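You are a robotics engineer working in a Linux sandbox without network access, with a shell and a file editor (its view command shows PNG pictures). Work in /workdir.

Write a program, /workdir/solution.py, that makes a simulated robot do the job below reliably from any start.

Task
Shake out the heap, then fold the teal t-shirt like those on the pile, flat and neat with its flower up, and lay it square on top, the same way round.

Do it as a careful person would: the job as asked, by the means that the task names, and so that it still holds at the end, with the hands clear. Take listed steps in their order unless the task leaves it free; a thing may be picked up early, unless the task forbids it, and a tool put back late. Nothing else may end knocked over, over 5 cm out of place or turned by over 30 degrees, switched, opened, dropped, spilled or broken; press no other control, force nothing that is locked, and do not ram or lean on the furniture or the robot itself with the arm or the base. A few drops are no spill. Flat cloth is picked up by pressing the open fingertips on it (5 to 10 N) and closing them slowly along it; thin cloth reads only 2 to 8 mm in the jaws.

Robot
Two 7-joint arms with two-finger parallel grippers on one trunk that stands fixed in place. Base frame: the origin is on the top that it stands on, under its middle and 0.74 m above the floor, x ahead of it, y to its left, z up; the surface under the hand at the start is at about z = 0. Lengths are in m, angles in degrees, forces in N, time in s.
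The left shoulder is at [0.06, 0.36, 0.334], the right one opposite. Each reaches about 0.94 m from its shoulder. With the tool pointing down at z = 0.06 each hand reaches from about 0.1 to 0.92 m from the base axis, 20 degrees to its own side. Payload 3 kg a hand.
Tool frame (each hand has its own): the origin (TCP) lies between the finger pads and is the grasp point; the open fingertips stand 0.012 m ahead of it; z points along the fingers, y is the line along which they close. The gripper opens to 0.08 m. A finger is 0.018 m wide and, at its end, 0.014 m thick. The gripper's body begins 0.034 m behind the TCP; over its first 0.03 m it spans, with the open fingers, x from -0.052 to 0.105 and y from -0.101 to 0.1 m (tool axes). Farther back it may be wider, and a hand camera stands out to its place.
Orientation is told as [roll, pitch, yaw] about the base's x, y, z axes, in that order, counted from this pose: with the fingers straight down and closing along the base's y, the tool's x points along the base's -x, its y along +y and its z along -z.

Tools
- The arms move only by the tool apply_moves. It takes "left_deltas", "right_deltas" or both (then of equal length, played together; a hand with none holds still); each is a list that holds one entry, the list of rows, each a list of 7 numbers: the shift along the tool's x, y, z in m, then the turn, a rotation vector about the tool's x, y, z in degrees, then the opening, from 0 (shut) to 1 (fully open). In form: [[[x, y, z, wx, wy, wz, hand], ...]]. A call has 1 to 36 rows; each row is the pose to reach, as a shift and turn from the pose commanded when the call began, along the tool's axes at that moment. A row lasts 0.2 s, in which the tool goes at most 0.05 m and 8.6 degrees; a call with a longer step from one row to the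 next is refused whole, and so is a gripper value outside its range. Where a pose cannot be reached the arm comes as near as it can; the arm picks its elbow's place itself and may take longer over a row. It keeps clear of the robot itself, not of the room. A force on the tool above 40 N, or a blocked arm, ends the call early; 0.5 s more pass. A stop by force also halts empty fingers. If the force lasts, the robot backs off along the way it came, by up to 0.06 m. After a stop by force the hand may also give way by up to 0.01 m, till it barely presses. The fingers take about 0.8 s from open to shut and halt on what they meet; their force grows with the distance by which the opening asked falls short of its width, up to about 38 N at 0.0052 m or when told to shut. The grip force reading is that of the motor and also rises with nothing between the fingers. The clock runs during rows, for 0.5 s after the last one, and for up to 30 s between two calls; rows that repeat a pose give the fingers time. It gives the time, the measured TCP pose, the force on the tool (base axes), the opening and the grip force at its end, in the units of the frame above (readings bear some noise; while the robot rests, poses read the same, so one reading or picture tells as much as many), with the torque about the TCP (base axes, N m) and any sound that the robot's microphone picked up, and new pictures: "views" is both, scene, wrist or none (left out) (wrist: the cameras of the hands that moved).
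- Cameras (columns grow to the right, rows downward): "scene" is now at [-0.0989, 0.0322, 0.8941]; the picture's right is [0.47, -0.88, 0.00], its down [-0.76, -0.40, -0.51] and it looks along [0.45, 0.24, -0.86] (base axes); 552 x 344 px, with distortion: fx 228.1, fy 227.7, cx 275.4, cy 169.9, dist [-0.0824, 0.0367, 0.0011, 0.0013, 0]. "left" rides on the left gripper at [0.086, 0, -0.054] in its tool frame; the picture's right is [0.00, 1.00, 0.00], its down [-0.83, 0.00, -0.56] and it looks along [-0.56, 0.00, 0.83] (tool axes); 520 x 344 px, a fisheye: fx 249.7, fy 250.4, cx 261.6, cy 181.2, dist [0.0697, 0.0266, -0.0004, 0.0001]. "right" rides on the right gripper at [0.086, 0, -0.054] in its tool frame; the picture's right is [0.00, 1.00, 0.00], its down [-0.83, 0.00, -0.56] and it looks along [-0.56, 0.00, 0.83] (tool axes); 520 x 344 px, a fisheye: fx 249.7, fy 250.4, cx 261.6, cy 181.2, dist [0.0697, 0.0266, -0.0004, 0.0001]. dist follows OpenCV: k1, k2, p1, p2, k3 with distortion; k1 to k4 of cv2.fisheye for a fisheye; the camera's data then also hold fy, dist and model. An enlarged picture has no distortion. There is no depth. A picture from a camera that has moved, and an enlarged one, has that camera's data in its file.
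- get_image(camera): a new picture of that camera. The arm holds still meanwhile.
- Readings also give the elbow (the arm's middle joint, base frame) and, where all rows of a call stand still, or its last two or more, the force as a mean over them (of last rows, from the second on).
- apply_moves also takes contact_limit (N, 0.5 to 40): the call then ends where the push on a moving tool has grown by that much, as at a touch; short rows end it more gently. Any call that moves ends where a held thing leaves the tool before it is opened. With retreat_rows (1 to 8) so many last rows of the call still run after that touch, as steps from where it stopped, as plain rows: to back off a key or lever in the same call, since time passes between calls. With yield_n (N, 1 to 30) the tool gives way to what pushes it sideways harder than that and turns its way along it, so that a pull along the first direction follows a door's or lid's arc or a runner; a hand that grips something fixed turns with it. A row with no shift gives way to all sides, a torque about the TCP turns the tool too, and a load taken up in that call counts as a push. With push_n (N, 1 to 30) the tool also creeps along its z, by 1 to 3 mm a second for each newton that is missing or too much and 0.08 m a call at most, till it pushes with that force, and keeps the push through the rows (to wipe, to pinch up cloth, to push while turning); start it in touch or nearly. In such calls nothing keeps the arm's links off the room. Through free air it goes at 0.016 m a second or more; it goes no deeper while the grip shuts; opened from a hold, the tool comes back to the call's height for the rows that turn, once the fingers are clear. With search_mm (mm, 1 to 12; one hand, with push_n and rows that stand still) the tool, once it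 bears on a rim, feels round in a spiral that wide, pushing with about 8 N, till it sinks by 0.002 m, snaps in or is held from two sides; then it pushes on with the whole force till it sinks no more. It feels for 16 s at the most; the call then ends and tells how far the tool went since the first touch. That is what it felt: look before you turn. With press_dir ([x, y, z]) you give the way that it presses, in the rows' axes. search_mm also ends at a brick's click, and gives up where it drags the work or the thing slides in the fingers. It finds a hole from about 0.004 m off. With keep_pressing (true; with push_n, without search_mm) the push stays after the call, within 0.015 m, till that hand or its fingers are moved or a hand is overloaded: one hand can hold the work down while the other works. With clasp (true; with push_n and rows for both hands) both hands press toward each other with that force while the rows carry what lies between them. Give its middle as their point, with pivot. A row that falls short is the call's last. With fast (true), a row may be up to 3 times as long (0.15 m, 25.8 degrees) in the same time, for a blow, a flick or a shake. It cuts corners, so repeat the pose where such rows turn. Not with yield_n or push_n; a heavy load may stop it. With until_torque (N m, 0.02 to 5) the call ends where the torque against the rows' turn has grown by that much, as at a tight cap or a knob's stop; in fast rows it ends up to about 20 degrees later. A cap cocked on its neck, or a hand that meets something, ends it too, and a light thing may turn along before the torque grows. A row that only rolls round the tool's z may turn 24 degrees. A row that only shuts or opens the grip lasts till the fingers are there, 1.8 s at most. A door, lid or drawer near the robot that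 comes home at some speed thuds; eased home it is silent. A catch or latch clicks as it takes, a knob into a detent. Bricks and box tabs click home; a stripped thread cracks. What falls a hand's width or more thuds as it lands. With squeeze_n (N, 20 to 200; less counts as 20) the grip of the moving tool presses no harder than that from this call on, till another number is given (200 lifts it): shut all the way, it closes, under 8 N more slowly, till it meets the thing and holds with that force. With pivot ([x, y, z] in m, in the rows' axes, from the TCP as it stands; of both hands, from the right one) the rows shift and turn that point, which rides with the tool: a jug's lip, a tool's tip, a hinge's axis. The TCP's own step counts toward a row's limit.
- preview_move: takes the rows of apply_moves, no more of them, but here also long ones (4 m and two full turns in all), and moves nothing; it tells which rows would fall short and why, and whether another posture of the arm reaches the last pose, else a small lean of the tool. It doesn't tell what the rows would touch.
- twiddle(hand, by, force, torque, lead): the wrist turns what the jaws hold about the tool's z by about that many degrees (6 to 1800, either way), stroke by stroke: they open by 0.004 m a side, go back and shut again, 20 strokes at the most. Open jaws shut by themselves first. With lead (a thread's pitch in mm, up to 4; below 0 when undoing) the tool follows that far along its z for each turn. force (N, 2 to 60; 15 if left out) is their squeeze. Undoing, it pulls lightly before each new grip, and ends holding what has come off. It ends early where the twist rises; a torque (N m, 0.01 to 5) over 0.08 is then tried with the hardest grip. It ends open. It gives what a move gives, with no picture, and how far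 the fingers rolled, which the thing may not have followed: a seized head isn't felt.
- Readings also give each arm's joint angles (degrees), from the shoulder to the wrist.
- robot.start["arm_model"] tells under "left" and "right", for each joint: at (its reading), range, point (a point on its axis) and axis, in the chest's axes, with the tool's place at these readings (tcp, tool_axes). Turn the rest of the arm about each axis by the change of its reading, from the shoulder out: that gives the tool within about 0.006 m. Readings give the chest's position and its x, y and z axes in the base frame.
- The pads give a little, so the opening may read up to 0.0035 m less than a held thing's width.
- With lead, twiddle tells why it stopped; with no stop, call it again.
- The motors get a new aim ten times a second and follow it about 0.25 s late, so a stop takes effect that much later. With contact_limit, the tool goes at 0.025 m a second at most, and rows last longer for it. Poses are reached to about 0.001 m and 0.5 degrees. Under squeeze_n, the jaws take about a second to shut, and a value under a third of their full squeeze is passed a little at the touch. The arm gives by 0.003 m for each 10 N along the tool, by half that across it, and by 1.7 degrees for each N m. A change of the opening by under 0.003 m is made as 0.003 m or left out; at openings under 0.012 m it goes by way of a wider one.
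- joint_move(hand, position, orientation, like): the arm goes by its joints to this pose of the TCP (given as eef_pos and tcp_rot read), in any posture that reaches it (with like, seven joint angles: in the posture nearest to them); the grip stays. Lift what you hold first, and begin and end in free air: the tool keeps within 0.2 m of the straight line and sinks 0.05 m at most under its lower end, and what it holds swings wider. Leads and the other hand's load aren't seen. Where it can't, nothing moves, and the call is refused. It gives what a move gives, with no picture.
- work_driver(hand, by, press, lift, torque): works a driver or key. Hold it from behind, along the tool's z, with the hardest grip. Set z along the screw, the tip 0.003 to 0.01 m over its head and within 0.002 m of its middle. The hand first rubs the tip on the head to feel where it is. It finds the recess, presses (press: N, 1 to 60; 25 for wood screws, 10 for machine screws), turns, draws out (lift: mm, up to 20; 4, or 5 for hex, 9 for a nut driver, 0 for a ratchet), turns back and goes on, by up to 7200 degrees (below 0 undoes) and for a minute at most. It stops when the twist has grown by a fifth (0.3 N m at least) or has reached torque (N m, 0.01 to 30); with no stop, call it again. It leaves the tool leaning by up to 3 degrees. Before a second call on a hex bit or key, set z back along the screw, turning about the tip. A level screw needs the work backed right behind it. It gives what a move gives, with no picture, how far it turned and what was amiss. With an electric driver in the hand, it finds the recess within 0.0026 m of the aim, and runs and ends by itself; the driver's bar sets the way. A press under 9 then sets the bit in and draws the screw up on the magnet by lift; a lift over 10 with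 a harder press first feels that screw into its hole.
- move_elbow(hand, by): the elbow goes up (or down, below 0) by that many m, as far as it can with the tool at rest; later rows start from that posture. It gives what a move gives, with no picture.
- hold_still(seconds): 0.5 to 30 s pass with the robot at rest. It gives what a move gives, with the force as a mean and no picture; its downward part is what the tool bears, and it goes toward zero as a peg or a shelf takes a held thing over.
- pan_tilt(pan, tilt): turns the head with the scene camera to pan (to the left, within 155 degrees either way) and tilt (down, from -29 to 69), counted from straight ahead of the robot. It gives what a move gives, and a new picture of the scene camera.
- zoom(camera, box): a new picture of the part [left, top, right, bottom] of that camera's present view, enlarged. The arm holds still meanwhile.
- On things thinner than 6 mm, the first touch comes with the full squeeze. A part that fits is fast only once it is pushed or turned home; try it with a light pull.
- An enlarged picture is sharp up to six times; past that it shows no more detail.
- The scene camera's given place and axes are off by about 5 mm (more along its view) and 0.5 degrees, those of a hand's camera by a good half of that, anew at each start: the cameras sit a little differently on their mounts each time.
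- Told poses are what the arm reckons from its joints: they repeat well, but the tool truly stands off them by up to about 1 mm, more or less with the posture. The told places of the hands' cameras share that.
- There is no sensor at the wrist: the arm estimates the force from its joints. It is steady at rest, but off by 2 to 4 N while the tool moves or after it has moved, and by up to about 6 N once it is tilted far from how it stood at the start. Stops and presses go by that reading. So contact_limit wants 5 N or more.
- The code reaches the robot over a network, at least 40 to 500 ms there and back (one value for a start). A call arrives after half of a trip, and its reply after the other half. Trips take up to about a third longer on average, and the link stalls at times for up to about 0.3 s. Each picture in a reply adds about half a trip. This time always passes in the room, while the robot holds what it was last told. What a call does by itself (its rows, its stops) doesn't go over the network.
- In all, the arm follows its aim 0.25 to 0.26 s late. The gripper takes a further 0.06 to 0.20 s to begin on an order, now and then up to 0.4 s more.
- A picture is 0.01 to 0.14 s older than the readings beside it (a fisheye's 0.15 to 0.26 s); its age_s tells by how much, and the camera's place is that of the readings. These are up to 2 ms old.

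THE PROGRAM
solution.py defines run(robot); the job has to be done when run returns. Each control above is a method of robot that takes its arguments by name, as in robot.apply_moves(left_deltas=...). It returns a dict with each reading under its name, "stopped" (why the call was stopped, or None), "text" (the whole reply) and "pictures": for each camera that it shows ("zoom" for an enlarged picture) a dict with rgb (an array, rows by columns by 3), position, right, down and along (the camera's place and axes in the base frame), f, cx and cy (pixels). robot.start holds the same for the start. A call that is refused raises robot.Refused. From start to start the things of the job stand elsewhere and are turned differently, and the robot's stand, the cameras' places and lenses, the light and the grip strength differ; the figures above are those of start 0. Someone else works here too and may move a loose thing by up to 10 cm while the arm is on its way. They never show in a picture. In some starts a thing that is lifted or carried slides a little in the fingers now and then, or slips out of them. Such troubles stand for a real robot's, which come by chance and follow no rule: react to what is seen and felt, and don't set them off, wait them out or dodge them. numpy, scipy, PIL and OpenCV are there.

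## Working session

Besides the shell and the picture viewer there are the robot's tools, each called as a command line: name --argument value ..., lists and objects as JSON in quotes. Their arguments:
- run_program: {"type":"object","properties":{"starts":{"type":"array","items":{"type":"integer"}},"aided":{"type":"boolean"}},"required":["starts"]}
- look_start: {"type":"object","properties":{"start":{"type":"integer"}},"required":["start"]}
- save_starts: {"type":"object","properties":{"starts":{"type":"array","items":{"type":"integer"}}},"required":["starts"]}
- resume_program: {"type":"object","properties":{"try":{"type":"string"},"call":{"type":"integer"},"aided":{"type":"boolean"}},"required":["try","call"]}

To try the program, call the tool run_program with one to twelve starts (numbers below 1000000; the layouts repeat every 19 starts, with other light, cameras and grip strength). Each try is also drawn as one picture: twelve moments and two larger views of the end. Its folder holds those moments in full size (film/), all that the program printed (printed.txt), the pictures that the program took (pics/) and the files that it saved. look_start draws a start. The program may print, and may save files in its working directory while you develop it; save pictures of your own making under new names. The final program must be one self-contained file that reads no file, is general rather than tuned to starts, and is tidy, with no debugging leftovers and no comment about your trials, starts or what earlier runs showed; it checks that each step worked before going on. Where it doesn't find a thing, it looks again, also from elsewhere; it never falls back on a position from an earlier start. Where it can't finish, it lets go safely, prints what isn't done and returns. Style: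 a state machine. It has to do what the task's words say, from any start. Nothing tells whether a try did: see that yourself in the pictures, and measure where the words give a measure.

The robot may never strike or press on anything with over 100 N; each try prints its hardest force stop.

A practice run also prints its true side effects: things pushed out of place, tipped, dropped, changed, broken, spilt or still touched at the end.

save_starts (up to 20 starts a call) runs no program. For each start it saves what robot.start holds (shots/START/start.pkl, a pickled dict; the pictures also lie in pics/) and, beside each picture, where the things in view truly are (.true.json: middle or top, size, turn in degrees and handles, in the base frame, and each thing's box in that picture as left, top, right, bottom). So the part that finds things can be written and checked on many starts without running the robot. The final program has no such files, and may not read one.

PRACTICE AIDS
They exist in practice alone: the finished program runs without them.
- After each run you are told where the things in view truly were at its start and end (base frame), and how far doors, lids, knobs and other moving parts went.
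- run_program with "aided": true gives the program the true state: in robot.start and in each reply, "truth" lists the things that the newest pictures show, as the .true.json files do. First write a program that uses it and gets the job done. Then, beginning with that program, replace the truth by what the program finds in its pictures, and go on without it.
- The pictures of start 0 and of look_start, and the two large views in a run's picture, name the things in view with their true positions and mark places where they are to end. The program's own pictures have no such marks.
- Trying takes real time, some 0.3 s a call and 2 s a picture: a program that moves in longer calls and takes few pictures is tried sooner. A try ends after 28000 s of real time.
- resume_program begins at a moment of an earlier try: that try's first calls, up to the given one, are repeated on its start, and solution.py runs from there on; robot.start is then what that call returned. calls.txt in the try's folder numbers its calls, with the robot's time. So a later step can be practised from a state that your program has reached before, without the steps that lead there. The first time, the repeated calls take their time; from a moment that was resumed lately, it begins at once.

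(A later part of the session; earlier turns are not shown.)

```bash
cd /workdir; sed -n 430,840p src/p3.py
```

```text
            if tip is not None and self.take_tip(hand, tip):
                self.passes += 1
                self.reach = grip[2] - tip[2]
                if self.passes > 5:
                    raise Trouble("the shirt does not come to hang by its corners")
                return self.spread_by_corners if self.passes > 1 and self.reach > 0.385 else self.pass_over
        raise Trouble("the lowest tip was not caught")

    def take_tip(self, hand, tip):
        rig = self.rig
        offers = []
        for azimuth, pitch in itertools.product((105, 90, 120, 75, 60), (15, 0, -12)):
            axes = level(-azimuth * SIDE[hand], pitch)
            change = Rotation.from_matrix(rig.axes(hand).T @ axes).magnitude()
            offers.append((30 * change, [(tip - 0.09 * axes[:, 2], axes), (tip + 0.003 * axes[:, 2],)]))
        way = rig.choose({hand: offers})
        if way is None:
            return False
        rig.move(way, ease=1)
        rig.set_jaws([hand], 0.0)
        if not rig.holds(hand):
            rig.move({hand: [(rig.place(hand) - 0.14 * rig.axes(hand)[:, 2], None, 1.0)]})
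        return rig.holds(hand)

    def pass_over(self):
        """The lower hand rises with its tip, and the upper one lets go."""
        rig, old, new = self.rig, self.holder, OTHER[self.holder]

        def beside(hand, out, z):
            return self.hang_place(z) + out * SIDE[hand] * ACROSS

        offers = {old: [], new: []}
        for azimuth in (100, 85, 115, 70):
            cost, lets, takes = 0.3 * abs(azimuth - 100), -azimuth * SIDE[old], -azimuth * SIDE[new]
            offers[old].append((cost, [(beside(old, 0.13, 0.58), level(lets, -50)), (beside(old, 0.12, 0.63), level(lets, -10))]))
            offers[new].append((cost, [(beside(new, 0.07, 0.53), level(takes, 0)), (beside(new, 0.0, 0.78), level(takes, -20))]))
        rig.move(self.best(offers, "change hands"), speed=0.35, ease=3)
        rig.set_jaws([old], JAW)
        self.holder = new
        rig.move({old: [(beside(old, 0.21, 0.58),), (beside(old, 0.2, 0.42),)]}, speed=0.35, rest=2)
        return self.take_lowest

    # ------------------------------------------------------------ states: spreading

    def spread_by_corners(self):
        """Draws the two held corners apart and lays the shirt out, so that its free sleeve trails."""
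        rig, span = self.rig, self.reach + 0.05
        first = min(0.58, self.room.far - 0.15)
        halfway = self.pair(self.on_axis(first - 0.08, span), (span - 0.08) * ACROSS[:2], 0.45)
        rig.move(self.best({h: [(0.3 * abs(azimuth - 100), [(halfway[h], level(-azimuth * SIDE[h], -50))])
                                for azimuth in (100, 115, 130, 85, 70)] for h in HANDS}, "open the shirt"), speed=0.35)
        hang, lay = self.laying(span * ACROSS[:2], 0.28, self.on_axis(first, span), self.on_axis(max(0.25, first - 0.29), span))
        rig.move(hang, speed=0.3, ease=3)
        self.lay(lay)
        return self.examine

    def examine(self):
        """Goes on by the hem of what was laid out if that lies open, or else by the sleeves."""
        self.patch = self.look_at_shirt(self.on_axis(self.grips["left"][0] + 0.14))
        self.correct_edges(self.patch.pic)
        self.shirt = open_hem(self.patch)
        self.spreads += 1
        if self.spreads > 4:
            raise Trouble("the hem does not come to lie open")
        return self.spread_by_hem if self.shirt else self.spread_by_sleeves

    def lay_anew(self, spots, span, depth, first, last, spin=0.0):
        """Pinches the shirt at two spots, hangs it by them, turns it by spin and lays it out from first to last."""
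        lift = [{h: at(spots[h], 0.1) for h in HANDS}, self.pair(self.on_axis(min(0.43, self.room.far - 0.27)), (span - 0.04) * ACROSS[:2], 0.33)]
        if spin:
            lift += [self.pair(self.hang_place(0.0)[:2], span * heading(90 + spin * share), depth + 0.07) for share in (0.33, 0.67)]
        attitudes = self.attitudes([(0.15 * abs(yaw + spin / 3), yaw) for yaw in range(-90, 91, 30)])
        self.pinch(self.best({h: [self.pinch_offer(cost, spots[h], axes, [p[h] for p in lift[:2]]) for cost, axes in attitudes]
                              for h in HANDS}, "pinch the sleeves"), 0.04)
        hang, lay = self.laying(span * heading(90 + spin), depth, first, last, lift, spin)
        self.rig.move(hang, speed=0.3, ease=4, rest=3)
        self.lay(lay)

    def spread_by_sleeves(self):
        """Pinches the trailing tip and the held corner that is farther from it, and lays the shirt out by them."""
        patch = self.seen(self.on_axis(self.grips["left"][0] + 0.14))
        tip = patch.edge[np.argmax(patch.edge[:, 0])]
        keeper = max(HANDS, key=lambda h: np.linalg.norm(self.grips[h] - tip))
        held = patch.edge[np.argmax(patch.edge[:, 1] * SIDE[keeper] - 0.5 * np.abs(patch.edge[:, 0] - self.grips[keeper][0]))]
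        spots = {h: p + 0.025 * patch.inward(p) for h, p in ((keeper, held), (OTHER[keeper], tip))}
        span = min(SLEEVE_SPAN, np.linalg.norm(spots["left"] - spots["right"]) + 0.05)
        first = min(0.62, self.room.far - 0.1)
        self.lay_anew(spots, span, 0.35, self.on_axis(first, span), self.on_axis(max(0.22, first - 0.36), span))
        return self.examine

    def spread_by_hem(self):
        """Hangs the shirt by its hem, shakes it and lays it down away from the robot, the same side up."""
        rig, patch = self.rig, self.seen(self.shirt.point(0.2))
        shirt = self.shirt = as_body(patch, self.shirt.along, 0.16) or open_hem(patch)
        self.spreads += 1
        if shirt is None or self.spreads > 9:
            raise Trouble("the shirt does not come to lie flat")
        ways = self.ways_by_hem(*(shirt.point(patch.end(shirt, edge + inward) + 0.018, edge + inward)
                                  for edge, inward in zip(patch.sides(shirt, 0.03), (0.028, -0.028))))
        if ways is None and self.grips is None:
            raise Trouble("there is no room to pinch the hem")
        if ways is None:
            self.patch = patch
            return self.spread_by_sleeves
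        self.pinch(ways, 0.04)
        rig.move({h: way[2:-1] for h, way in ways.items()}, ease=3)
        self.shake(HANDS)
        last = self.on_axis(np.clip(self.room.far - 0.085, 0.57, 0.68))
        hang, lay = self.laying((rig.place("left") - rig.place("right"))[:2], BODY_LENGTH - 0.015, last - 0.42 * AHEAD[:2], last)
        rig.move(hang, ease=4, rest=2)
        self.lay(lay)
        self.shirt = Frame(last, -AHEAD[:2])
        return self.check_flat

    def ways_by_hem(self, left, right):
        """The hands' ways to pinch the hem at two spots and to hang it across before the robot, or None."""
        shirt, spots, apart, top = self.shirt, {"left": left, "right": right}, left - right, self.hang_place(0.0)[:2]
        spin = wrap(90.0 - angle_of(apart))
        if abs(spin) > 120:
            return None
        lift = []
        for k, (centre, z) in enumerate(((shirt.point(0.07), 0.11), (shirt.point(0.16), 0.33), (top, 0.48), (top, 0.54))):
            step = turned(apart, spin * k / 3)
            lift.append(self.pair((min(centre[0], self.room.far - 0.16 - abs(step[0]) / 2), centre[1]), step, z))
        offers = {h: [] for h in HANDS}
        for hand, (cost, axes) in itertools.product(HANDS, self.attitudes(self.yaws_across(apart, (0, 15, -15, 35, -35, 60, -60)))):
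            yaw = yaw_of(axes) + spin
            if abs(yaw) < 135:
                poses = [(places[hand], blend(axes, down(np.clip(yaw, -75, 75)), k / 3)) for k, places in enumerate(lift)]
                offers[hand].append(self.pinch_offer(cost + max(0.0, abs(yaw) - 75), spots[hand], axes, poses))
        return self.rig.choose(offers)

    def check_flat(self):
        """Checks that the shirt lies face down at its full length, with the collar in the middle."""
        patch = self.patch = self.look_at_shirt(self.shirt.point(0.2))
        shirt = as_body(patch, self.shirt.along, 0.2)
        if patch.flower_area > 0.0015:
            return self.turn_over
        if shirt is None:
            return self.spread_by_shoulders
        us, vs = shirt.local(patch.edge)
        neck = vs[us > shirt.length - 0.025]
        neck = (neck.min() + neck.max()) / 2
        shoulders = np.ptp(patch.sides(shirt, shirt.length - 0.08))
        if patch.flower_area > 0.0003 or shirt.length < BODY_LENGTH - 0.025 or abs(neck) > 0.03 or shoulders < 0.28:
            return self.spread_by_shoulders
        shirt.along = unit(shirt.point(shirt.length, neck) - shirt.origin)
        self.shirt, self.sides_left = shirt, [1.0, -1.0]
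        return self.fold_side

    def shoulders(self):
        """The spots where the hands take the shirt that lies with its hem away from the robot, and their span."""
        patch = self.seen(self.shirt.point(0.2))
        us, vs = self.shirt.local(patch.edge)
        tips = {h: patch.edge[np.argmax(np.where(np.abs(vs) < 0.19, us - SIDE[h] * vs, -1))] for h in HANDS}
        spots = {h: tip + 0.025 * patch.inward(tip) for h, tip in tips.items()}
        return spots, np.linalg.norm(spots["left"] - spots["right"])

    def spread_by_shoulders(self):
        """Lets the hem hang free and lays the shirt out again."""
        first = min(0.63, self.room.far - 0.09)
        self.lay_anew(*self.shoulders(), 0.38, self.on_axis(first), self.on_axis(max(0.22, first - 0.4)))
        return self.examine

    def turn_over(self):
        """Lays the shirt on its face, across the top, where its hem can be taken from the other side."""
        first = self.on_axis(min(0.42, self.room.far - 0.31)) + 0.16 * ACROSS[:2]
        last = np.array([first[0], max(first[1] - 0.36, -0.33)])
        self.lay_anew(*self.shoulders(), 0.38, first, last, -90.0)
        self.shirt, self.grips = Frame(first, -ACROSS[:2]), None
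        self.patch = self.look_at_shirt(self.shirt.point(0.17), yaws=ALL_YAWS)
        return self.spread_by_hem

    # ------------------------------------------------------------ states: folding

    def crease(self, u):
        """How far from the middle the side folds run: they close in toward the hem, which goes underneath."""
        return self.room.pile.width / 2 + np.interp(u, [0.0, self.shirt.length], [-0.005, -0.003])

    def side_offers(self, patch, side, hands, leans, inset):
        """Offers for one hand to turn over the sleeve, taken so far within its edge, and for the other the hem corner."""
        shirt, offers = self.shirt, {h: [] for h in hands}
        inward = -side * left_of(shirt.along)
        stations = (shirt.length - 0.105, inset, 0.03), (max(0.03, shirt.origin[0] - self.room.far + 0.093), 0.0, 0.021)
        for hand, (u, within, short) in zip(hands, stations):
            edge = side * patch.sides(shirt, u)[side > 0] - within
            spot = shirt.point(u, side * (edge - 0.005))
            arc = flap_arc(spot + 0.012 * inward, shirt.point(u, side * (2 * self.crease(u) - edge + short)))
            for lean, (cost, axes) in itertools.product(leans, self.attitudes(self.yaws_across(inward))):
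                last = leaning(0.0, lean * unit(self.rig.arms[hand].shoulder - arc[-1][:2])) @ TOOL_DOWN @ axes
                poses = [(p + 0.0003 * lean * k / 5 * UP, blend(axes, last, k / 5)) for k, p in enumerate(arc)]
                offers[hand].append(self.pinch_offer(cost + 0.5 * lean, spot, axes, poses))
        return offers

    def fold_side(self):
        """Folds one side in, by its hem corner and its sleeve."""
        shirt, side = self.shirt, self.sides_left[0]
        patch = self.seen(shirt.middle())
        inward = -side * left_of(shirt.along)
        order = HANDS if inward[1] > 0 else HANDS[::-1]
        for inset, leans, hands in itertools.product((0.0, 0.025, 0.05), ((0,), (0, 15, 30)), (order, order[::-1])):
            if ways := self.rig.choose(self.side_offers(patch, side, hands, leans, inset)):
                break
        else:
            raise Trouble("there is no room to fold the side")
        self.pinch(ways, 0.035, 0.012 * inward)
        self.rig.move({h: way[2:-1] for h, way in ways.items()}, speed=0.15)
        self.let_go(HANDS, sweep=0.02 * inward)
        self.patch = self.look_at_shirt(shirt.middle())
        steps = np.linspace(0.03, shirt.length - 0.05, 12)
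        errors = [side * self.patch.sides(shirt, u)[side > 0] - self.crease(u) for u in steps]
        if np.abs(errors).max() > 0.035:
            raise Trouble("a side fold is not straight")
        self.sides_left.pop(0)
        return self.fold_side if self.sides_left else self.fold_half

    def fold_half(self):
        """Lifts the shirt by its shoulders, which draws the hem away from the wall, and lays them over the hem."""
        rig, shirt = self.rig, self.shirt
        patch = self.seen(shirt.middle())
        onward, top = -shirt.along, shirt.local(patch.edge)[0].max()
        right, left = patch.sides(shirt, top - 0.05)
        across, half = (left + right) / 2, (left - right) / 2 - 0.016
        back = Frame(shirt.point(top, across), onward)
        spots = {h: back.point(patch.end(back, half * SIDE[h]) + 0.012, half * SIDE[h]) for h in HANDS}
        hem = Frame(shirt.point(patch.end(shirt, across) + 0.125, np.mean(patch.sides(shirt, 0.17))), shirt.along)
        overhang = np.clip(2 * self.room.pile.length + 0.024 - top + patch.end(shirt, across), 0.02, 0.038)
        over = ((-0.15, 0.195), (-0.1, 0.155), (-0.05, 0.1), (-0.015, 0.052), (0.0, 0.036), (0.04, 0.036))
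        offers = {h: [] for h in HANDS}
        for hand, skew, pitch in itertools.product(HANDS, (0, 15, 30, 45, 60), (-20, 0, 15, 30)):
            places = [at(spots[hand] + s * onward, z) for s, z in ((0.02, 0.12), (0.035, 0.255))]
            places += [at(hem.point(0.047 - overhang - s, -half * SIDE[hand]), z) for s, z in over]
            for cost, axes in self.scoops(turned(shirt.along, -skew * SIDE[hand]), 5):
                poses = [(p, turn(ACROSS, -pitch * np.interp(k, [1, 5], [0, 1])) @ axes) for k, p in enumerate(places)]
                offers[hand].append(self.pinch_offer(2 * cost + 0.3 * abs(skew - 15) + 0.4 * pitch, spots[hand], axes, poses, 0.003))
        ways = self.best(offers, "fold the collar over")
        self.pinch(ways, 0.038, 0.012 * onward, 0.01)
        rig.move({h: way[2:4] for h, way in ways.items()}, speed=0.15, rest=2, views="wrist")
        ends = [p.end(hem, v) for h in HANDS for p in patches(rig.now["pictures"][h], 0.005, self.room.bounds(), self.room.pile)[:1]
                for v in (-0.02, 0.0, 0.02)]
        ends = [u for u in ends if abs(u) < 0.06]
        shift = at(np.median(ends or [0.0]) * hem.along, 0.0)
        rig.move({h: [(p + shift, r) for p, r in way[4:-2]] for h, way in ways.items()}, speed=0.15)
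        self.let_go(HANDS, sweep=0.04 * onward)
        self.packet, self.goal = Frame(hem.point(0.2) + shift[:2], onward, 0.22), None
        return self.check_packet

    def check_packet(self):
        """Checks that the packet has its flower up and is as square and as large as those on the pile."""
        pile, spot, self.packet = self.room.pile, self.packet.middle(), None
        patch = self.look_at_shirt(spot, 0.38, ALL_YAWS, PACKET_HEIGHT)
        packet, flowers = as_folded(patch), patch.flowers()
        if not (packet and flowers):
            raise Trouble("the packet is not square")
        if max(abs(packet.length - pile.length - 0.002), abs(packet.width - pile.width - 0.004)) > 0.018:
            raise Trouble("the packet is not of the pile's size")
        if abs(packet.length - packet.local(flowers[0][0])[0] - self.chest + 0.008) > 0.022:
            raise Trouble("the collar does not lie flat")
        sides = np.array([patch.sides(packet, u) for u in np.arange(0.02, packet.length - 0.035, 0.01)])
        if ((sides - np.median(sides, 0)) * [-1, 1]).max() > 0.012:
            raise Trouble("something sticks out of the packet")
        if not self.measure_pile(pile.middle()):
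            raise Trouble("the pile is not to be seen")
        pile, edge = self.room.pile, np.column_stack(packet.local(patch.edge))
        self.packet, self.nudges = packet, 0
        self.flower = packet.local(flowers[0][0]), flowers[0][1] - angle_of(packet.along)
        self.ears = {side: edge[np.argmax(edge @ [-1, side])] for side in (1, -1)}
        self.goal = Frame(pile.point((pile.length - packet.length) / 2 + 0.005), pile.along, packet.length, packet.width)
        return self.tow

    # ------------------------------------------------------------ states: stacking

    def ear(self, packet, side):
        """The point that the jaws come to hold at the left (1) or right (-1) corner of the fold, and the way in there."""
        bite = turned(packet.along, -45 * side)
        return packet.point(*self.ears[side]) + 0.028 * bite, bite

    def misfits(self, packet):
        """How far the corners of the packet are from their places, along and across the pile."""
        return np.abs(np.subtract(self.goal.local(packet.corners()), self.goal.local(self.goal.corners())))

    def drawing_way(self, ear, track):
        """A hand and its way to pinch the packet by an ear and to draw it along a track; None if there is no room.

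        On the way the ear is held high, so that the packet comes onto the pile without pushing it along.
        """
        room, top, (held, bite) = self.room, self.room.pile_top, self.ear(self.packet, ear)
        floor = top - 0.004 if room.pile.outside(held) < 0.005 else 0.0
        heights = [min(np.interp(np.linalg.norm(p - track[-1][0]), [0.0, 0.075], [top + 0.03, top + 0.105]),
                       np.interp(room.pile.outside(p), [0.0, 0.03, 0.12], [top + 0.105, top + 0.05, 0.03]),
                       floor + 0.028 + 0.6 * np.linalg.norm(p - held)) for p, _ in track]
        for hand in sorted(HANDS, key=lambda h: np.linalg.norm(track[-1][0] - self.rig.arms[h].shoulder)):
            offers = []
            for skew, share, twist in itertools.product((0, 20, -20, 40, -40), (0.0, 0.5, 1.0), (0, 25, -25)):
                spot = held - 0.017 * bite + 0.006 * turned(bite, skew)
                for cost, axes in self.scoops(-turned(bite, skew), 8):
                    onward = [at(held, floor + 0.028)] + [
                        (at(place, z), leaning(0.0, share * self.lean(hand, place)) @ TOOL_DOWN @ turn(UP, spin + twist * k / len(track)) @ axes)
                        for k, ((place, spin), z) in enumerate(zip(track, heights))]
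                    offers.append(self.pinch_offer(cost + 0.3 * abs(skew) + 0.8 * abs(twist) + 10 * share, spot, axes, onward, floor + 0.004))
            for clearance in (0.022, 0.01, 0.0):
                room.pile_top = top + clearance
                ways = self.rig.choose({hand: offers})
                room.pile_top = top
                if ways:
                    return hand, ways[hand]
        return None

    def draw(self, ear, track):
        """Draws the packet along a track by an ear; tells whether there was room for that."""
        rig, packet, (held, bite) = self.rig, self.packet, self.ear(self.packet, ear)
        hand, way = self.drawing_way(ear, track) or (None, None)
        if hand is None:
            return False
        self.pinch({hand: way}, 0.045, 0.018 * bite, 0.016)
        try:
            rig.move({hand: way[2:-1]}, speed=0.15)
        finally:
            place, spin = min([(held, 0.0)] + track, key=lambda point: np.linalg.norm(point[0] - rig.place(hand)[:2]))
            self.packet = packet.moved(held, place, spin)
        self.let_go([hand], 0.04)
        return True

    def tow(self):
        """Draws the packet onto the pile by the corner of its fold that points there.

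        Where the robot's feet are in the way, it stops short by as much as a pull on the other corner will make good.
        """
        packet, goal = self.packet, self.goal
        side = int(np.sign(packet.local(goal.middle())[1]))
        posts = np.array([at(arm.shoulder, FOOT) for arm in self.rig.arms.values()] + [MAST[0, [0, 1, 3]]])
        pull = unit(drawbar(goal, self.ear(goal, -side)[0]))
        for short in (0.0, 0.04, 0.07, 0.1, 0.125):
            stage = goal.moved(goal.origin, goal.origin - short * pull, 0.0)
            track, room = towing_track(packet, self.ear(packet, side)[0], stage, posts, self.room.far)
            if room > -0.005 and self.draw(side, track):
                return self.check_stack
        raise Trouble("there is no room to bring the packet to the pile")

    def check_stack(self):
        """Finds the packet on the pile by its flower, and checks that it lies square with nothing sticking out."""
        packet, top, (place, petal) = self.packet, self.room.pile_top, self.flower
        self.packet, expected = None, packet.point(*place)
        pic = self.overhead(at(expected, top), 0.38, ALL_YAWS)[0]
        stack = min(patches(pic, top + 0.01, self.room.bounds()), key=lambda p: np.linalg.norm(p.centre - expected))
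        flowers = [f for f in Patch(pic, stack.outline, top + PACKET_HEIGHT).flowers() if np.linalg.norm(f[0] - expected) < 0.06]
        if not flowers:
            raise Trouble("the flower does not lie smooth")
        middle, spin = min(flowers, key=lambda f: np.linalg.norm(f[0] - expected))
        packet = packet.moved(expected, middle + 0.005 * packet.along, (spin - petal - angle_of(packet.along) + 36) % 72 - 36)
        if self.nudges < 3 and self.misfits(packet).max() > 0.019 and self.pulls(packet):
            self.packet = packet
            return self.nudge
        if self.misfits(packet).max() > 0.026 or self.goal.outside(stack.edge).max() > 0.03:
            self.stackings += 1
            raise Trouble("the packet does not lie square on the pile")
        return None

    def pulls(self, packet):
        """The (ear, track) of straight pulls that would bring the packet clearly nearer to its place, the best first."""
        found = []
        for ear in self.ears:
            held, options = self.ear(packet, ear)[0], []
            bar = drawbar(packet, held)
            for steering, length in itertools.product(range(-50, 51, 10), np.arange(0.01, 0.2, 0.005)):
                places = held + np.linspace(0, length, 5)[:, None] * turned(unit(bar), steering)
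                track = list(zip(places[1:], trailing(bar, places)[0]))
                options.append((np.linalg.norm(self.misfits(packet.moved(held, *track[-1]))), ear, track))
            found.append(min(options, key=lambda option: option[0]))
        return [pull[1:] for pull in sorted(found) if pull[0] < 0.75 * np.linalg.norm(self.misfits(packet))]

    def nudge(self):
        """Pulls the packet the rest of its way."""
        self.nudges += 1
        if not any(self.draw(*pull) for pull in self.pulls(self.packet)):
            self.nudges = 3
        return self.check_stack

    # ------------------------------------------------------------ states: trouble

    def recover(self):
        """Goes on with the packet if there is one, else from one hand's hold of the shirt or from wherever that lies."""
        rig = self.rig
        self.patch = None
        holding = [h for h in HANDS if rig.holds(h) and not self.packet][:1]
        free = [h for h in HANDS if h not in holding]
        rig.set_jaws(free, 0.03)
        self.park(free)
        if self.room.pile is None:
            return self.survey
        if holding:
            self.holder = holding[0]
            return self.hang
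        if self.packet:
            return self.check_stack if self.goal and self.room.pile.outside(self.packet.corners()).min() < 0.02 else self.check_packet
        self.measure_pile(self.room.pile.middle())
        return self.grab

    def give_up(self):
        try:
            self.rig.set_jaws(HANDS, JAW)
            self.park()
        except Trouble as trouble:
            print(f"The hands could not be drawn back: {trouble}")
        print("Not done: the shirt does not lie folded on the pile.")


def run(robot):
    Job(robot).run()
```

```bash
cd /workdir; cat dev/sd.py; cat dev/trace.py; cat dev/stop2.py; cat dev/hook.py; cat dev/build.py; ls runs | tail -30
```

```text
# side-fold data from logs
import sys,glob,re,ast,os; sys.path.insert(0,'dev')
from cam import load, topview
exec(open('src/p1.py').read()+open('src/p2.py').read())
def pics_of(run):
    out=[]
    for f in sorted(glob.glob(run+'/pics/*_left.png')+glob.glob(run+'/pics/*_right.png')):
        p=load(f)
        if p['along'][2]<-0.8 and p['position'][2]>0.48: out.append((f,p))
    return out
def shirt_patch(p,ymax):
    ps=patches(p,0.006,Frame(np.array([0.1,ymax-0.6]),AHEAD[:2],0.64,1.2)); return ps[0] if ps else None
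def neck(p,sh):
    us,vs=sh.local(p.edge); n=vs[us>us.max()-0.015]; return (n.min()+n.max())/2
for run in sys.argv[1:]:
    L=open(run+'/log.txt').read().split('\n'); folds=[]
    for i,l in enumerate(L):
        if l.startswith('STATE fold_side'):
            blk=[]
            for m in L[i+1:]:
                if m.startswith('STATE'): break
                blk.append(m)
            pi=[ast.literal_eval(m.split('pinch',1)[1].strip()) for m in blk if m.startswith('   pinch')]; lg=[ast.literal_eval(m.split('let_go',1)[1].strip()) for m in blk if m.startswith('   let_go')]
            w=[re.findall(r' w (0\.\d+)',m) for m in blk if ' n=12 ' in m]
            if pi and lg: folds.append((pi[0],lg[0],w[:1]))
    if not folds: continue
    s=int(run.split('start')[1]); B=s%19 in (6,7,9,10,12,14,16)
    P=[(f,shirt_patch(p,0.07 if B else 0.3)) for f,p in pics_of(run)]; P=[(f,p) for f,p in P if p and p.whole]
    k=max(i for i,(f,p) in enumerate(P) if p.area>0.118 and as_body(p,[-1,0],0.2))
    P=P[k:k+3]; sh=as_body(P[0][1],[-1,0],0.2)
    us,vs=sh.local(P[0][1].edge); n=vs[us>sh.length-0.025]; n=(n.min()+n.max())/2; sh.along=unit(sh.point(sh.length,n)-sh.origin)
    U=np.array([0.03,0.1,0.17,0.22,0.27,0.32,0.36,0.385])
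    print(run,[os.path.basename(f) for f,_ in P],'L %.3f'%sh.length)
    for j,(pi,lg,w) in enumerate(folds[-2:][:len(P)-1]):
        side=(1,-1)[j]; hs=sorted(pi,key=lambda h:pi[h][0][0]); t=''
        for h in hs:
            t+=' %s u%3.0f v%4.0f->%4.0f yaw%5.0f tilt%3.0f |'%(h[0],1000*sh.local(np.array(pi[h][0]))[0],1000*side*sh.local(np.array(pi[h][0]))[1],1000*side*sh.local(np.array(lg[h][0]))[1],pi[h][1],math.degrees(math.acos(-pi[h][2][2])))
        b,a=P[j][1],P[j+1][1]
        f=lambda p,sd:' '.join('%4.0f'%(1000*sd*p.sides(sh,u)[sd>0]) for u in U)
        print('  ',t,w,'\n      before',f(b,side),'\n      after ',f(a,side),'  neck moved %.0f'%(1000*side*(neck(a,sh)-neck(b,sh))),'other moved',' '.join('%.0f'%(1000*side*(a.sides(sh,u)[side<0]-b.sides(sh,u)[side<0])) for u in (0.03,0.17,0.32)))
_let = Job.let_go
def _let2(self, hands, *a, **k):
    log('   let_go', {h: (self.rig.place(h), yaw_of(self.rig.axes(h)), self.rig.axes(h)[:, 2]) for h in hands})
    return _let(self, hands, *a, **k)
Job.let_go = _let2
_pinch = Job.pinch
def _pinch2(self, ways, *a, **k):
    log('   pinch', {h: (w[1][0], yaw_of(w[1][1]), w[1][1][:, 2]) for h, w in ways.items()})
    return _pinch(self, ways, *a, **k)
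Job.pinch = _pinch2
_pulls = Job.pulls
def _pulls2(self, packet):
    r = _pulls(self, packet)
    log('   goal', self.goal, 'packet', packet, 'spin %.1f' % wrap(angle_of(packet.along) - angle_of(self.goal.along)), 'misfit', self.misfits(packet).max(), 'pulls', [(e, t[-1]) for e, t in r])
    return r
Job.pulls = _pulls2
_pic = Rig.picture
def _pic2(self, camera):
    r = self.call('get_image', camera=camera)
    t = [(t['centre'], t['yaw']) for t in r.get('truth') or [] if 'yaw' in t]
    if t: log('   PILE', t)
    return r['pictures'][camera]
Rig.picture = _pic2
_mis = Job.misfits
def _mis2(self, packet):
    import sys
    if sys._getframe(1).f_code.co_name == 'check_stack': log('   STACK', packet, 'goal', self.goal, 'misfit', _mis(self, packet).max())
    return _mis(self, packet)
Job.misfits = _mis2
_draw = Job.draw
def _draw2(self, ear, track):
    log('   draw', ear, [(p, round(s)) for p, s in track])
    return _draw(self, ear, track)
Job.draw = _draw2
_rec = Job.recover
def _stop(self):
    self.recovers = getattr(self, 'recovers', 0) + 1
    if self.recovers > 2 or self.rig.now['t'] > 200:
        self.rig.picture('scene')
        log('DEV STOP')
        return None
    return _rec(self)
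_stop.__name__ = 'recover'
Job.recover = _stop


import time as _time, json as _json
_T0 = _time.time()
_call = Rig.call
TRUTH = {}
_LOG = open('log.txt', 'w')
def log(*a):
    print(*[np.round(x, 4).tolist() if isinstance(x, (np.ndarray, np.floating, float)) else x for x in a], file=_LOG, flush=True)
def _traced(self, tool, **o):
    r = _call(self, tool, **o)
    self.n = getattr(self, 'n', 0) + 1
    for t in r.get('truth') or []:
        TRUTH[t['name']] = t
    if 'left_eef_pos' in r:
        f = lambda v: ' '.join('%.3f' % x for x in v)
        g = lambda v: ' '.join('%.0f' % x for x in v)
        notes = [l[:420] for l in r['text'].split('\n') if any(w in l for w in ('leant', 'stopped', 'short', 'sound', 'thud', 'could not', 'near as', 'reach', 'slower', 'longer'))]
        n = len((o.get('left_deltas') or o.get('right_deltas') or [[]])[0])
        log('#%d %s n=%d t=%.1f w=%.0f' % (self.n, tool[:5], n, r['t'], _time.time() - _T0),
              *['| %s %s F %s w %.4f q %s' % (h[0], f(r[h + '_eef_pos']), ' '.join('%.1f' % x for x in r[h + '_contact_force']), r[h + '_gripper_width'], g(r[h + '_joint angles'])) for h in HANDS if h + '_deltas' in o or o.get('hand') == h], *(['!!'] + notes if notes else []))
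    t = [t for t in r.get('truth') or [] if t['name'] == 'teal t-shirt']
    if t and r.get('pictures'):
        log('#%d TRUE' % self.n, _json.dumps({k: v for k, v in t[0].items() if k not in ('name', 'box', 'boxes', 'centre', 'corners')}))
    return r
Rig.call = _traced
import sys,re
s=open('src/p1.py').read()+open('src/p2.py').read()+open('src/p3.py').read()
if len(sys.argv)>1:
    body=s[s.index('# ------------------------------------------------------------ states'):]
    states=[n for n in re.findall(r'    def (\w+)\(self\):',body) if n not in ('find_shirt','hem_from_head','give_up','shoulders')]
    s+='\n_STATES=%r\n'%states+open('dev/hook2.py').read()
    for f in sys.argv[1:]:
        if f!='-': s+=open(f).read()
open('solution.py','w').write(s)
compile(s,'solution.py','exec')
032_start42
032_start43
032_start44
032_start45
032_start46
032_start48
032_start49
032_start50
032_start53
032_start54
032_start55
033_start38
033_start42
033_start44
033_start45
033_start50
033_start53
034_start53
035_start42
036_start47
037_start47
038_start47
039_start42
040_start53
041_start57
041_start59
041_start62
041_start63
041_start64
041_start65
```

```bash
cd /workdir; cat dev/fz.py; cat dev/rp.py; cat dev/fzt.py; cat dev/tc.py; cat dev/lg.sh; cat dev/all.sh
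```

```text
"""fuzz the side folds and the half fold"""
exec(open('dev/rp.py').read())
class Done(Exception): pass
def trial(seed):
    g=np.random.default_rng(seed); n=int(g.integers(19)); m=Mock(n,'N')
    m,job=setup(n,m.far+g.uniform(-.005,.01),m.left,m.pile,min(0,m.pile.corners()[:,1].min()-.215)); DEBUG[0]=V
    x=np.clip(job.room.far-0.085,.57,.68)+g.uniform(0.0,0.035); f=Frame(np.array([x,job.middle+g.uniform(-.02,.02)]),heading(180+g.uniform(-4,4)),0.428,0.312)
    P=np.array(shirt_poly(0))*[0.428/0.44,1]
    for sd in (1,-1): k=g.choice([0.18,0.2,0.245]); P[:,1]=np.where(sd*P[:,1]>k,sd*k,P[:,1])
    m.cloth=[f.point(*p) for p in P]; job.shirt=f; job.sides_left=[1.0,-1.0]; job.chest=0.15; orig=job.let_go; out=[]
    def let_go(hands,*a,**k):
        if m.state=='fold_side':
            sd=job.sides_left[0]; P[:,1]=sd*np.minimum(sd*P[:,1],job.crease(P[:,0])); m.cloth=[f.point(*p) for p in P]
        out.append([(round(yaw_of(job.rig.axes(h))),round(math.degrees(math.acos(min(1,-job.rig.axes(h)[2,2]))))) for h in hands])
        orig(hands,*a,**k)
    job.let_go=let_go; state=job.fold_side
    try:
        while state!=job.check_packet: m.state=state.__name__; state=state()
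        print(seed,n,'ok',out,{k:round(float(min(w[k] for w in m.worst.values())),3) for k in ('arms','wall','gnd')},getattr(m,'swings',0))
    except Trouble as e: print(seed,n,'TROUBLE',m.state,job.sides_left,e,'x=%.3f far=%.3f'%(x,job.room.far))
V=len(sys.argv)>3
for seed in range(int(sys.argv[1]),int(sys.argv[2])): trial(seed)
"""replay a planning step with a real picture"""
exec(open('dev/mock.py').read().split("if __name__")[0])
sys.path.insert(0,'dev'); from cam import load
def setup(n,far,left,pile,middle):
    m=Mock(n%19,'N'); job=Job(m); r=job.room; r.far,r.left,r.pile,r.pile_top=far,left,pile,0.042; job.middle=middle
    for h in HANDS:
        m.q[h]=m.arms[h].upright(*job.home(h))[None]; m.cmd[h]=m.fk(h)
    job.rig.now=m.reply(); job.rig.pose={h:job.rig.measured(h) for h in HANDS}; DEBUG[0]=True
    return m,job
def patch_of(job,f,z=0.006): 
    pic=load(f)
    for k in ('position','right','down','along'): pic[k]=np.array(pic[k])
    return patches(pic,z,job.room.bounds(),job.room.pile)[0]
"""fuzz the tow"""
exec(open('dev/rp.py').read())
def trial(seed):
    g=np.random.default_rng(seed); n=seed%19; m=Mock(n,'N'); J=float(sys.argv[3])
    pile=m.pile.moved(m.pile.middle(),m.pile.middle()+J*g.uniform(-.03,.03,2),J*g.uniform(-10,10))
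    pile=Frame(pile.point(-0.005),pile.along,0.222,0.182)
    m,job=setup(n,m.far+g.uniform(-.005,.005),m.left,pile,min(0,pile.corners()[:,1].min()-.215)); DEBUG[0]=V
    x=np.clip(job.room.far-0.085,.57,.68)-0.27+g.uniform(-0.015,0.025)
    p=job.packet=Frame(np.array([x,job.middle+g.uniform(-.02,.02)]),heading(g.uniform(-2,6)),0.222,0.188)
    job.ears={s:np.array([0.006,s*0.086]) for s in (1,-1)}
    job.goal=p.moved(p.middle(),pile.middle()+0.005*pile.along,wrap(angle_of(pile.along)-angle_of(p.along)))
    m.worst={}; m.state='tow'; out=[]; orig=job.let_go
    def let_go(hands,*a,**k):
        out.append([(h,np.round(job.rig.place(h),2).tolist(),round(yaw_of(job.rig.axes(h))),round(math.degrees(math.acos(min(1,-job.rig.axes(h)[2,2]))))) for h in hands]); orig(hands,*a,**k)
    job.let_go=let_go; t=time.time()
    try:
        _d=job.draw
        def draw(e,tr):
            r=_d(e,tr)
            if r: out[-1]=(e,round(float(np.linalg.norm(np.diff([t[0] for t in tr],axis=0),axis=1).sum()),3),out[-1][0][0][0],*out[-1][0][1:])
            return r
        job.draw=draw
        job.tow(); M=lambda:job.misfits(job.packet).max(); mis=[M()]
        job.packet=job.packet.moved(job.ear(job.packet,1)[0],job.ear(job.packet,1)[0]+g.uniform(-.005,.005,2),15 if mis[0]>0.03 else (8,-8)[seed//19%2]); mis.append(M())
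        while job.nudges<3 and M()>0.019 and job.pulls(job.packet): job.nudge(); mis.append(M())
        print(seed,n,'ok',np.round(mis,3),out,{k:round(float(min(w[k] for w in m.worst.values())),3) for k in ('own','wall','gnd')},'cpu %.1f'%(time.time()-t))
    except Trouble as e: print(seed,n,'TROUBLE',e,pile.middle().round(3),round(angle_of(pile.along)),out)
V=len(sys.argv)>4
if __name__=='__main__':
  for seed in range(int(sys.argv[1]),int(sys.argv[2])): trial(seed)
# top views centred on given points: tc.py file:x,y,z ...
import sys; sys.path.insert(0,'dev')
from cam import *
ims=[]
for a in sys.argv[1:]:
    f,c=a.split(':'); c=[float(v) for v in c.split(',')]; x,y,z=c[:3]; r=c[3] if len(c)>3 else 0.165
    im=topview(load(f),x-r,x+r,y-r,y+r,r/275,z,True)[:550,:550,::-1].astype(np.float32)
    im=np.clip(255*(im/np.percentile(im,99))**0.9,0,255).astype(np.uint8).copy(); im=cv2.resize(im,(550,550))
    cv2.putText(im,f.replace('runs/','').replace('pics/',''),(3,im.shape[0]-6),0,.45,(0,255,255),1); ims.append(im)
n=min(3,len(ims))
while len(ims)%n: ims.append(ims[0]*0)
cv2.imwrite('pics/m.png',np.vstack([np.hstack(ims[i:i+n]) for i in range(0,len(ims),n)]))
# usage: lg.sh run [from-state-regex] ; brief log without plain moves
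grep -v TRUE runs/$1/log.txt | grep -v -E "^#[0-9]+ (apply|joint|move_)[^!]*$" | cut -c1-${2:-230}
c=${1:-F}
(OMP_NUM_THREADS=1 python3 dev/mock.py $c 0 1 2 3 4 5 6 7 8 9 > /tmp/a.txt 2>&1 &  OMP_NUM_THREADS=1 python3 dev/mock.py $c 10 11 12 13 14 15 16 17 18 > /tmp/b.txt 2>&1; wait); cat /tmp/a.txt /tmp/b.txt | cut -c1-260
```

```bash
cd /workdir; python3 dev/sd.py runs/041_* runs/033_* runs/032_* 2>&1 | cut -c1-200
```

```text
runs/041_start57 ['088_right.png', '100_right.png', '113_right.png'] L 0.428
    l u323 v 167->  31 yaw -178 tilt 40 | r u 31 v 139->  47 yaw  -22 tilt 20 | [['0.0051', '0.0029']] 
      before  144  147  149  150  159  172  177  156 
      after    73   80   83   81   79   76   72   71   neck moved -6 other moved -7 2 4
    r u323 v 184->  13 yaw  170 tilt 40 | l u 31 v 144->  43 yaw   14 tilt 20 | [['0.0031', '0.0031']] 
      before  148  155  155  155  178  189  180  131 
      after    85   76   72   66   60   53   46   40   neck moved -32 other moved -2 -9 -23
runs/041_start59 ['086_right.png', '099_left.png', '111_left.png'] L 0.426
    l u321 v 190->   7 yaw -178 tilt 40 | r u 33 v 139->  45 yaw  -22 tilt 20 | [['0.0042', '0.0027']] 
      before  144  153  156  156  182  192  191  151 
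      after    80   89   92   88   82   76   74   73   neck moved 4 other moved 11 13 14
    r u321 v 179->  17 yaw   26 tilt 20 | l u 33 v 129->  56 yaw   14 tilt 20 | [['0.0034', '0.0065']] 
      before  134  140  140  144  170  184  179  128 
      after    54   58   62   61   60   57   54   54   neck moved -12 other moved -1 -6 -10
runs/041_start62 ['097_left.png', '109_right.png', '121_right.png'] L 0.421
    l u316 v 169->  30 yaw -176 tilt 40 | r u 30 v 136->  50 yaw  -20 tilt 20 | [['0.0050', '0.0048']] 
      before  141  152  151  147  162  173  181  159 
      after    69   81   90   90   87   76   71   70   neck moved -7 other moved -5 -3 -2
    r u317 v 199->  -1 yaw  172 tilt 40 | l u 30 v 152->  34 yaw   16 tilt 20 | [['0.0025', '0.0022']] 
      before  157  164  165  164  189  203  183  133 
      after    86   87   83   80   74   66   62   57   neck moved -22 other moved -7 -11 -18
runs/041_start63 ['125_right.png', '137_right.png', '153_right.png'] L 0.420
    l u315 v 199->   2 yaw   -4 tilt 20 | r u 30 v 143->  46 yaw  -28 tilt 20 | [['0.0024', '0.0024']] 
      before  148  157  154  156  197  205  166  158 
      after    80   95  107  112  114  119  116  118   neck moved 3 other moved -6 1 2
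    r u315 v 186->  15 yaw    8 tilt 20 | l u 30 v 149->  40 yaw   -4 tilt 20 | [['0.0024', '0.0024']] 
      before  154  154  147  142  181  188  177  155 
      after    94   92   91   88   87   88   94   95   neck moved -9 other moved 2 2 2
runs/041_start65 ['114_left.png', '126_right.png', '141_right.png'] L 0.430
    l u325 v 196->   6 yaw  -14 tilt 10 | r u 46 v 151->  39 yaw  -14 tilt 20 | [['0.0032', '0.0028']] 
      before  153  156  159  158  193  200  195  154 
      after    77   82   81   80   78   77   74   71   neck moved -5 other moved -3 -1 -2
    r u326 v 183->  18 yaw  178 tilt 10 | l u 47 v 148->  41 yaw   10 tilt 20 | [['0.0021', '0.0028']] 
      before  151  155  155  156  173  186  183  155 
      after    92   90   89   86   83   77   74   71   neck moved -15 other moved 2 -4 -12
runs/033_start38 ['087_right.png', '101_right.png', '113_right.png'] L 0.426
    l u321 v 187->  18 yaw -179 tilt 40 | r u 31 v 136->  55 yaw  -23 tilt 20 | [['0.0031', '0.0031']] 
      before  141  151  151  150  169  192  196  148 
      after    66   84   96   97   95   92   88   85   neck moved 2 other moved 1 3 5
    r u321 v 187->  17 yaw  169 tilt 40 | l u 31 v 144->  46 yaw   25 tilt 20 | [['0.0035', '0.0027']] 
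      before  147  156  156  157  206  193  173  135 
      after    79   81   84   82   79   71   64   58   neck moved -15 other moved -2 -4 -14
runs/033_start42 ['093_left.png', '106_right.png', '121_right.png'] L 0.442
    l u337 v 195->  16 yaw -169 tilt 10 | r u 40 v 147->  50 yaw  -25 tilt 20 | [['0.0029', '0.0032']] 
      before  147  161  160  161  197  201  196  180 
      after    86   88   92   92   92   93   92   91   neck moved 5 other moved 8 10 8
    r u337 v 185->  25 yaw  179 tilt 10 | l u 41 v 141->  55 yaw   11 tilt 20 | [['0.0023', '0.0023']] 
      before  144  151  153  154  179  190  188  157 
      after    95   92   93   91   91   91   91   92   neck moved 1 other moved 2 1 4
runs/033_start45 ['129_right.png', '140_right.png', '152_right.png'] L 0.422
    l u317 v 193->  11 yaw  -13 tilt 20 | r u 43 v 136->  54 yaw  -25 tilt 20 | [['0.0025', '0.0044']] 
      before  136  155  157  156  205  198  188  160 
      after    80   88   97  100   99   98   92   85   neck moved 5 other moved 1 3 8
    r u317 v 157->  46 yaw  155 tilt 20 | l u 43 v 135->  55 yaw   -1 tilt 20 | [['0.0030', '0.0025']] 
      before  131  150  146  143  147  162  167  142 
      after    75   89   95   99   96  100  103  105   neck moved -4 other moved -0 0 -1
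runs/033_start50 ['130_right.png', '142_right.png', '156_right.png'] L 0.426
    l u321 v 170->  36 yaw   -9 tilt 20 | r u 30 v 138->  53 yaw  -21 tilt 20 | [['0.0032', '0.0024']] 
      before  142  150  153  155  184  174  163  151 
      after    59   75   93   94   92   89   87   87   neck moved 1 other moved -2 4 4
    r u321 v 190->  16 yaw    3 tilt 10 | l u 30 v 138->  54 yaw    3 tilt 10 | [['0.0024', '0.0032']] 
      before  142  150  150  151  194  195  186  153 
      after    90   94   89   87   87   88   88   89   neck moved -2 other moved -2 -1 -5
runs/033_start53 ['093_right.png', '107_right.png', '119_right.png'] L 0.431
    l u327 v 180->  25 yaw -176 tilt 10 | r u 36 v 131->  59 yaw   -8 tilt 20 | [['0.0032', '0.0042']] 
      before  132  155  156  154  172  184  180  163 
      after    67   77   92   93   94   94   93   93   neck moved 8 other moved -1 1 6
    r u327 v 189->  15 yaw    4 tilt  0 | l u 36 v 144->  46 yaw    4 tilt 20 | [['0.0024', '0.0049']] 
      before  148  155  157  156  183  191  178  130 
      after    91   91   88   85   82   81   81   81   neck moved 2 other moved 0 -0 0
```

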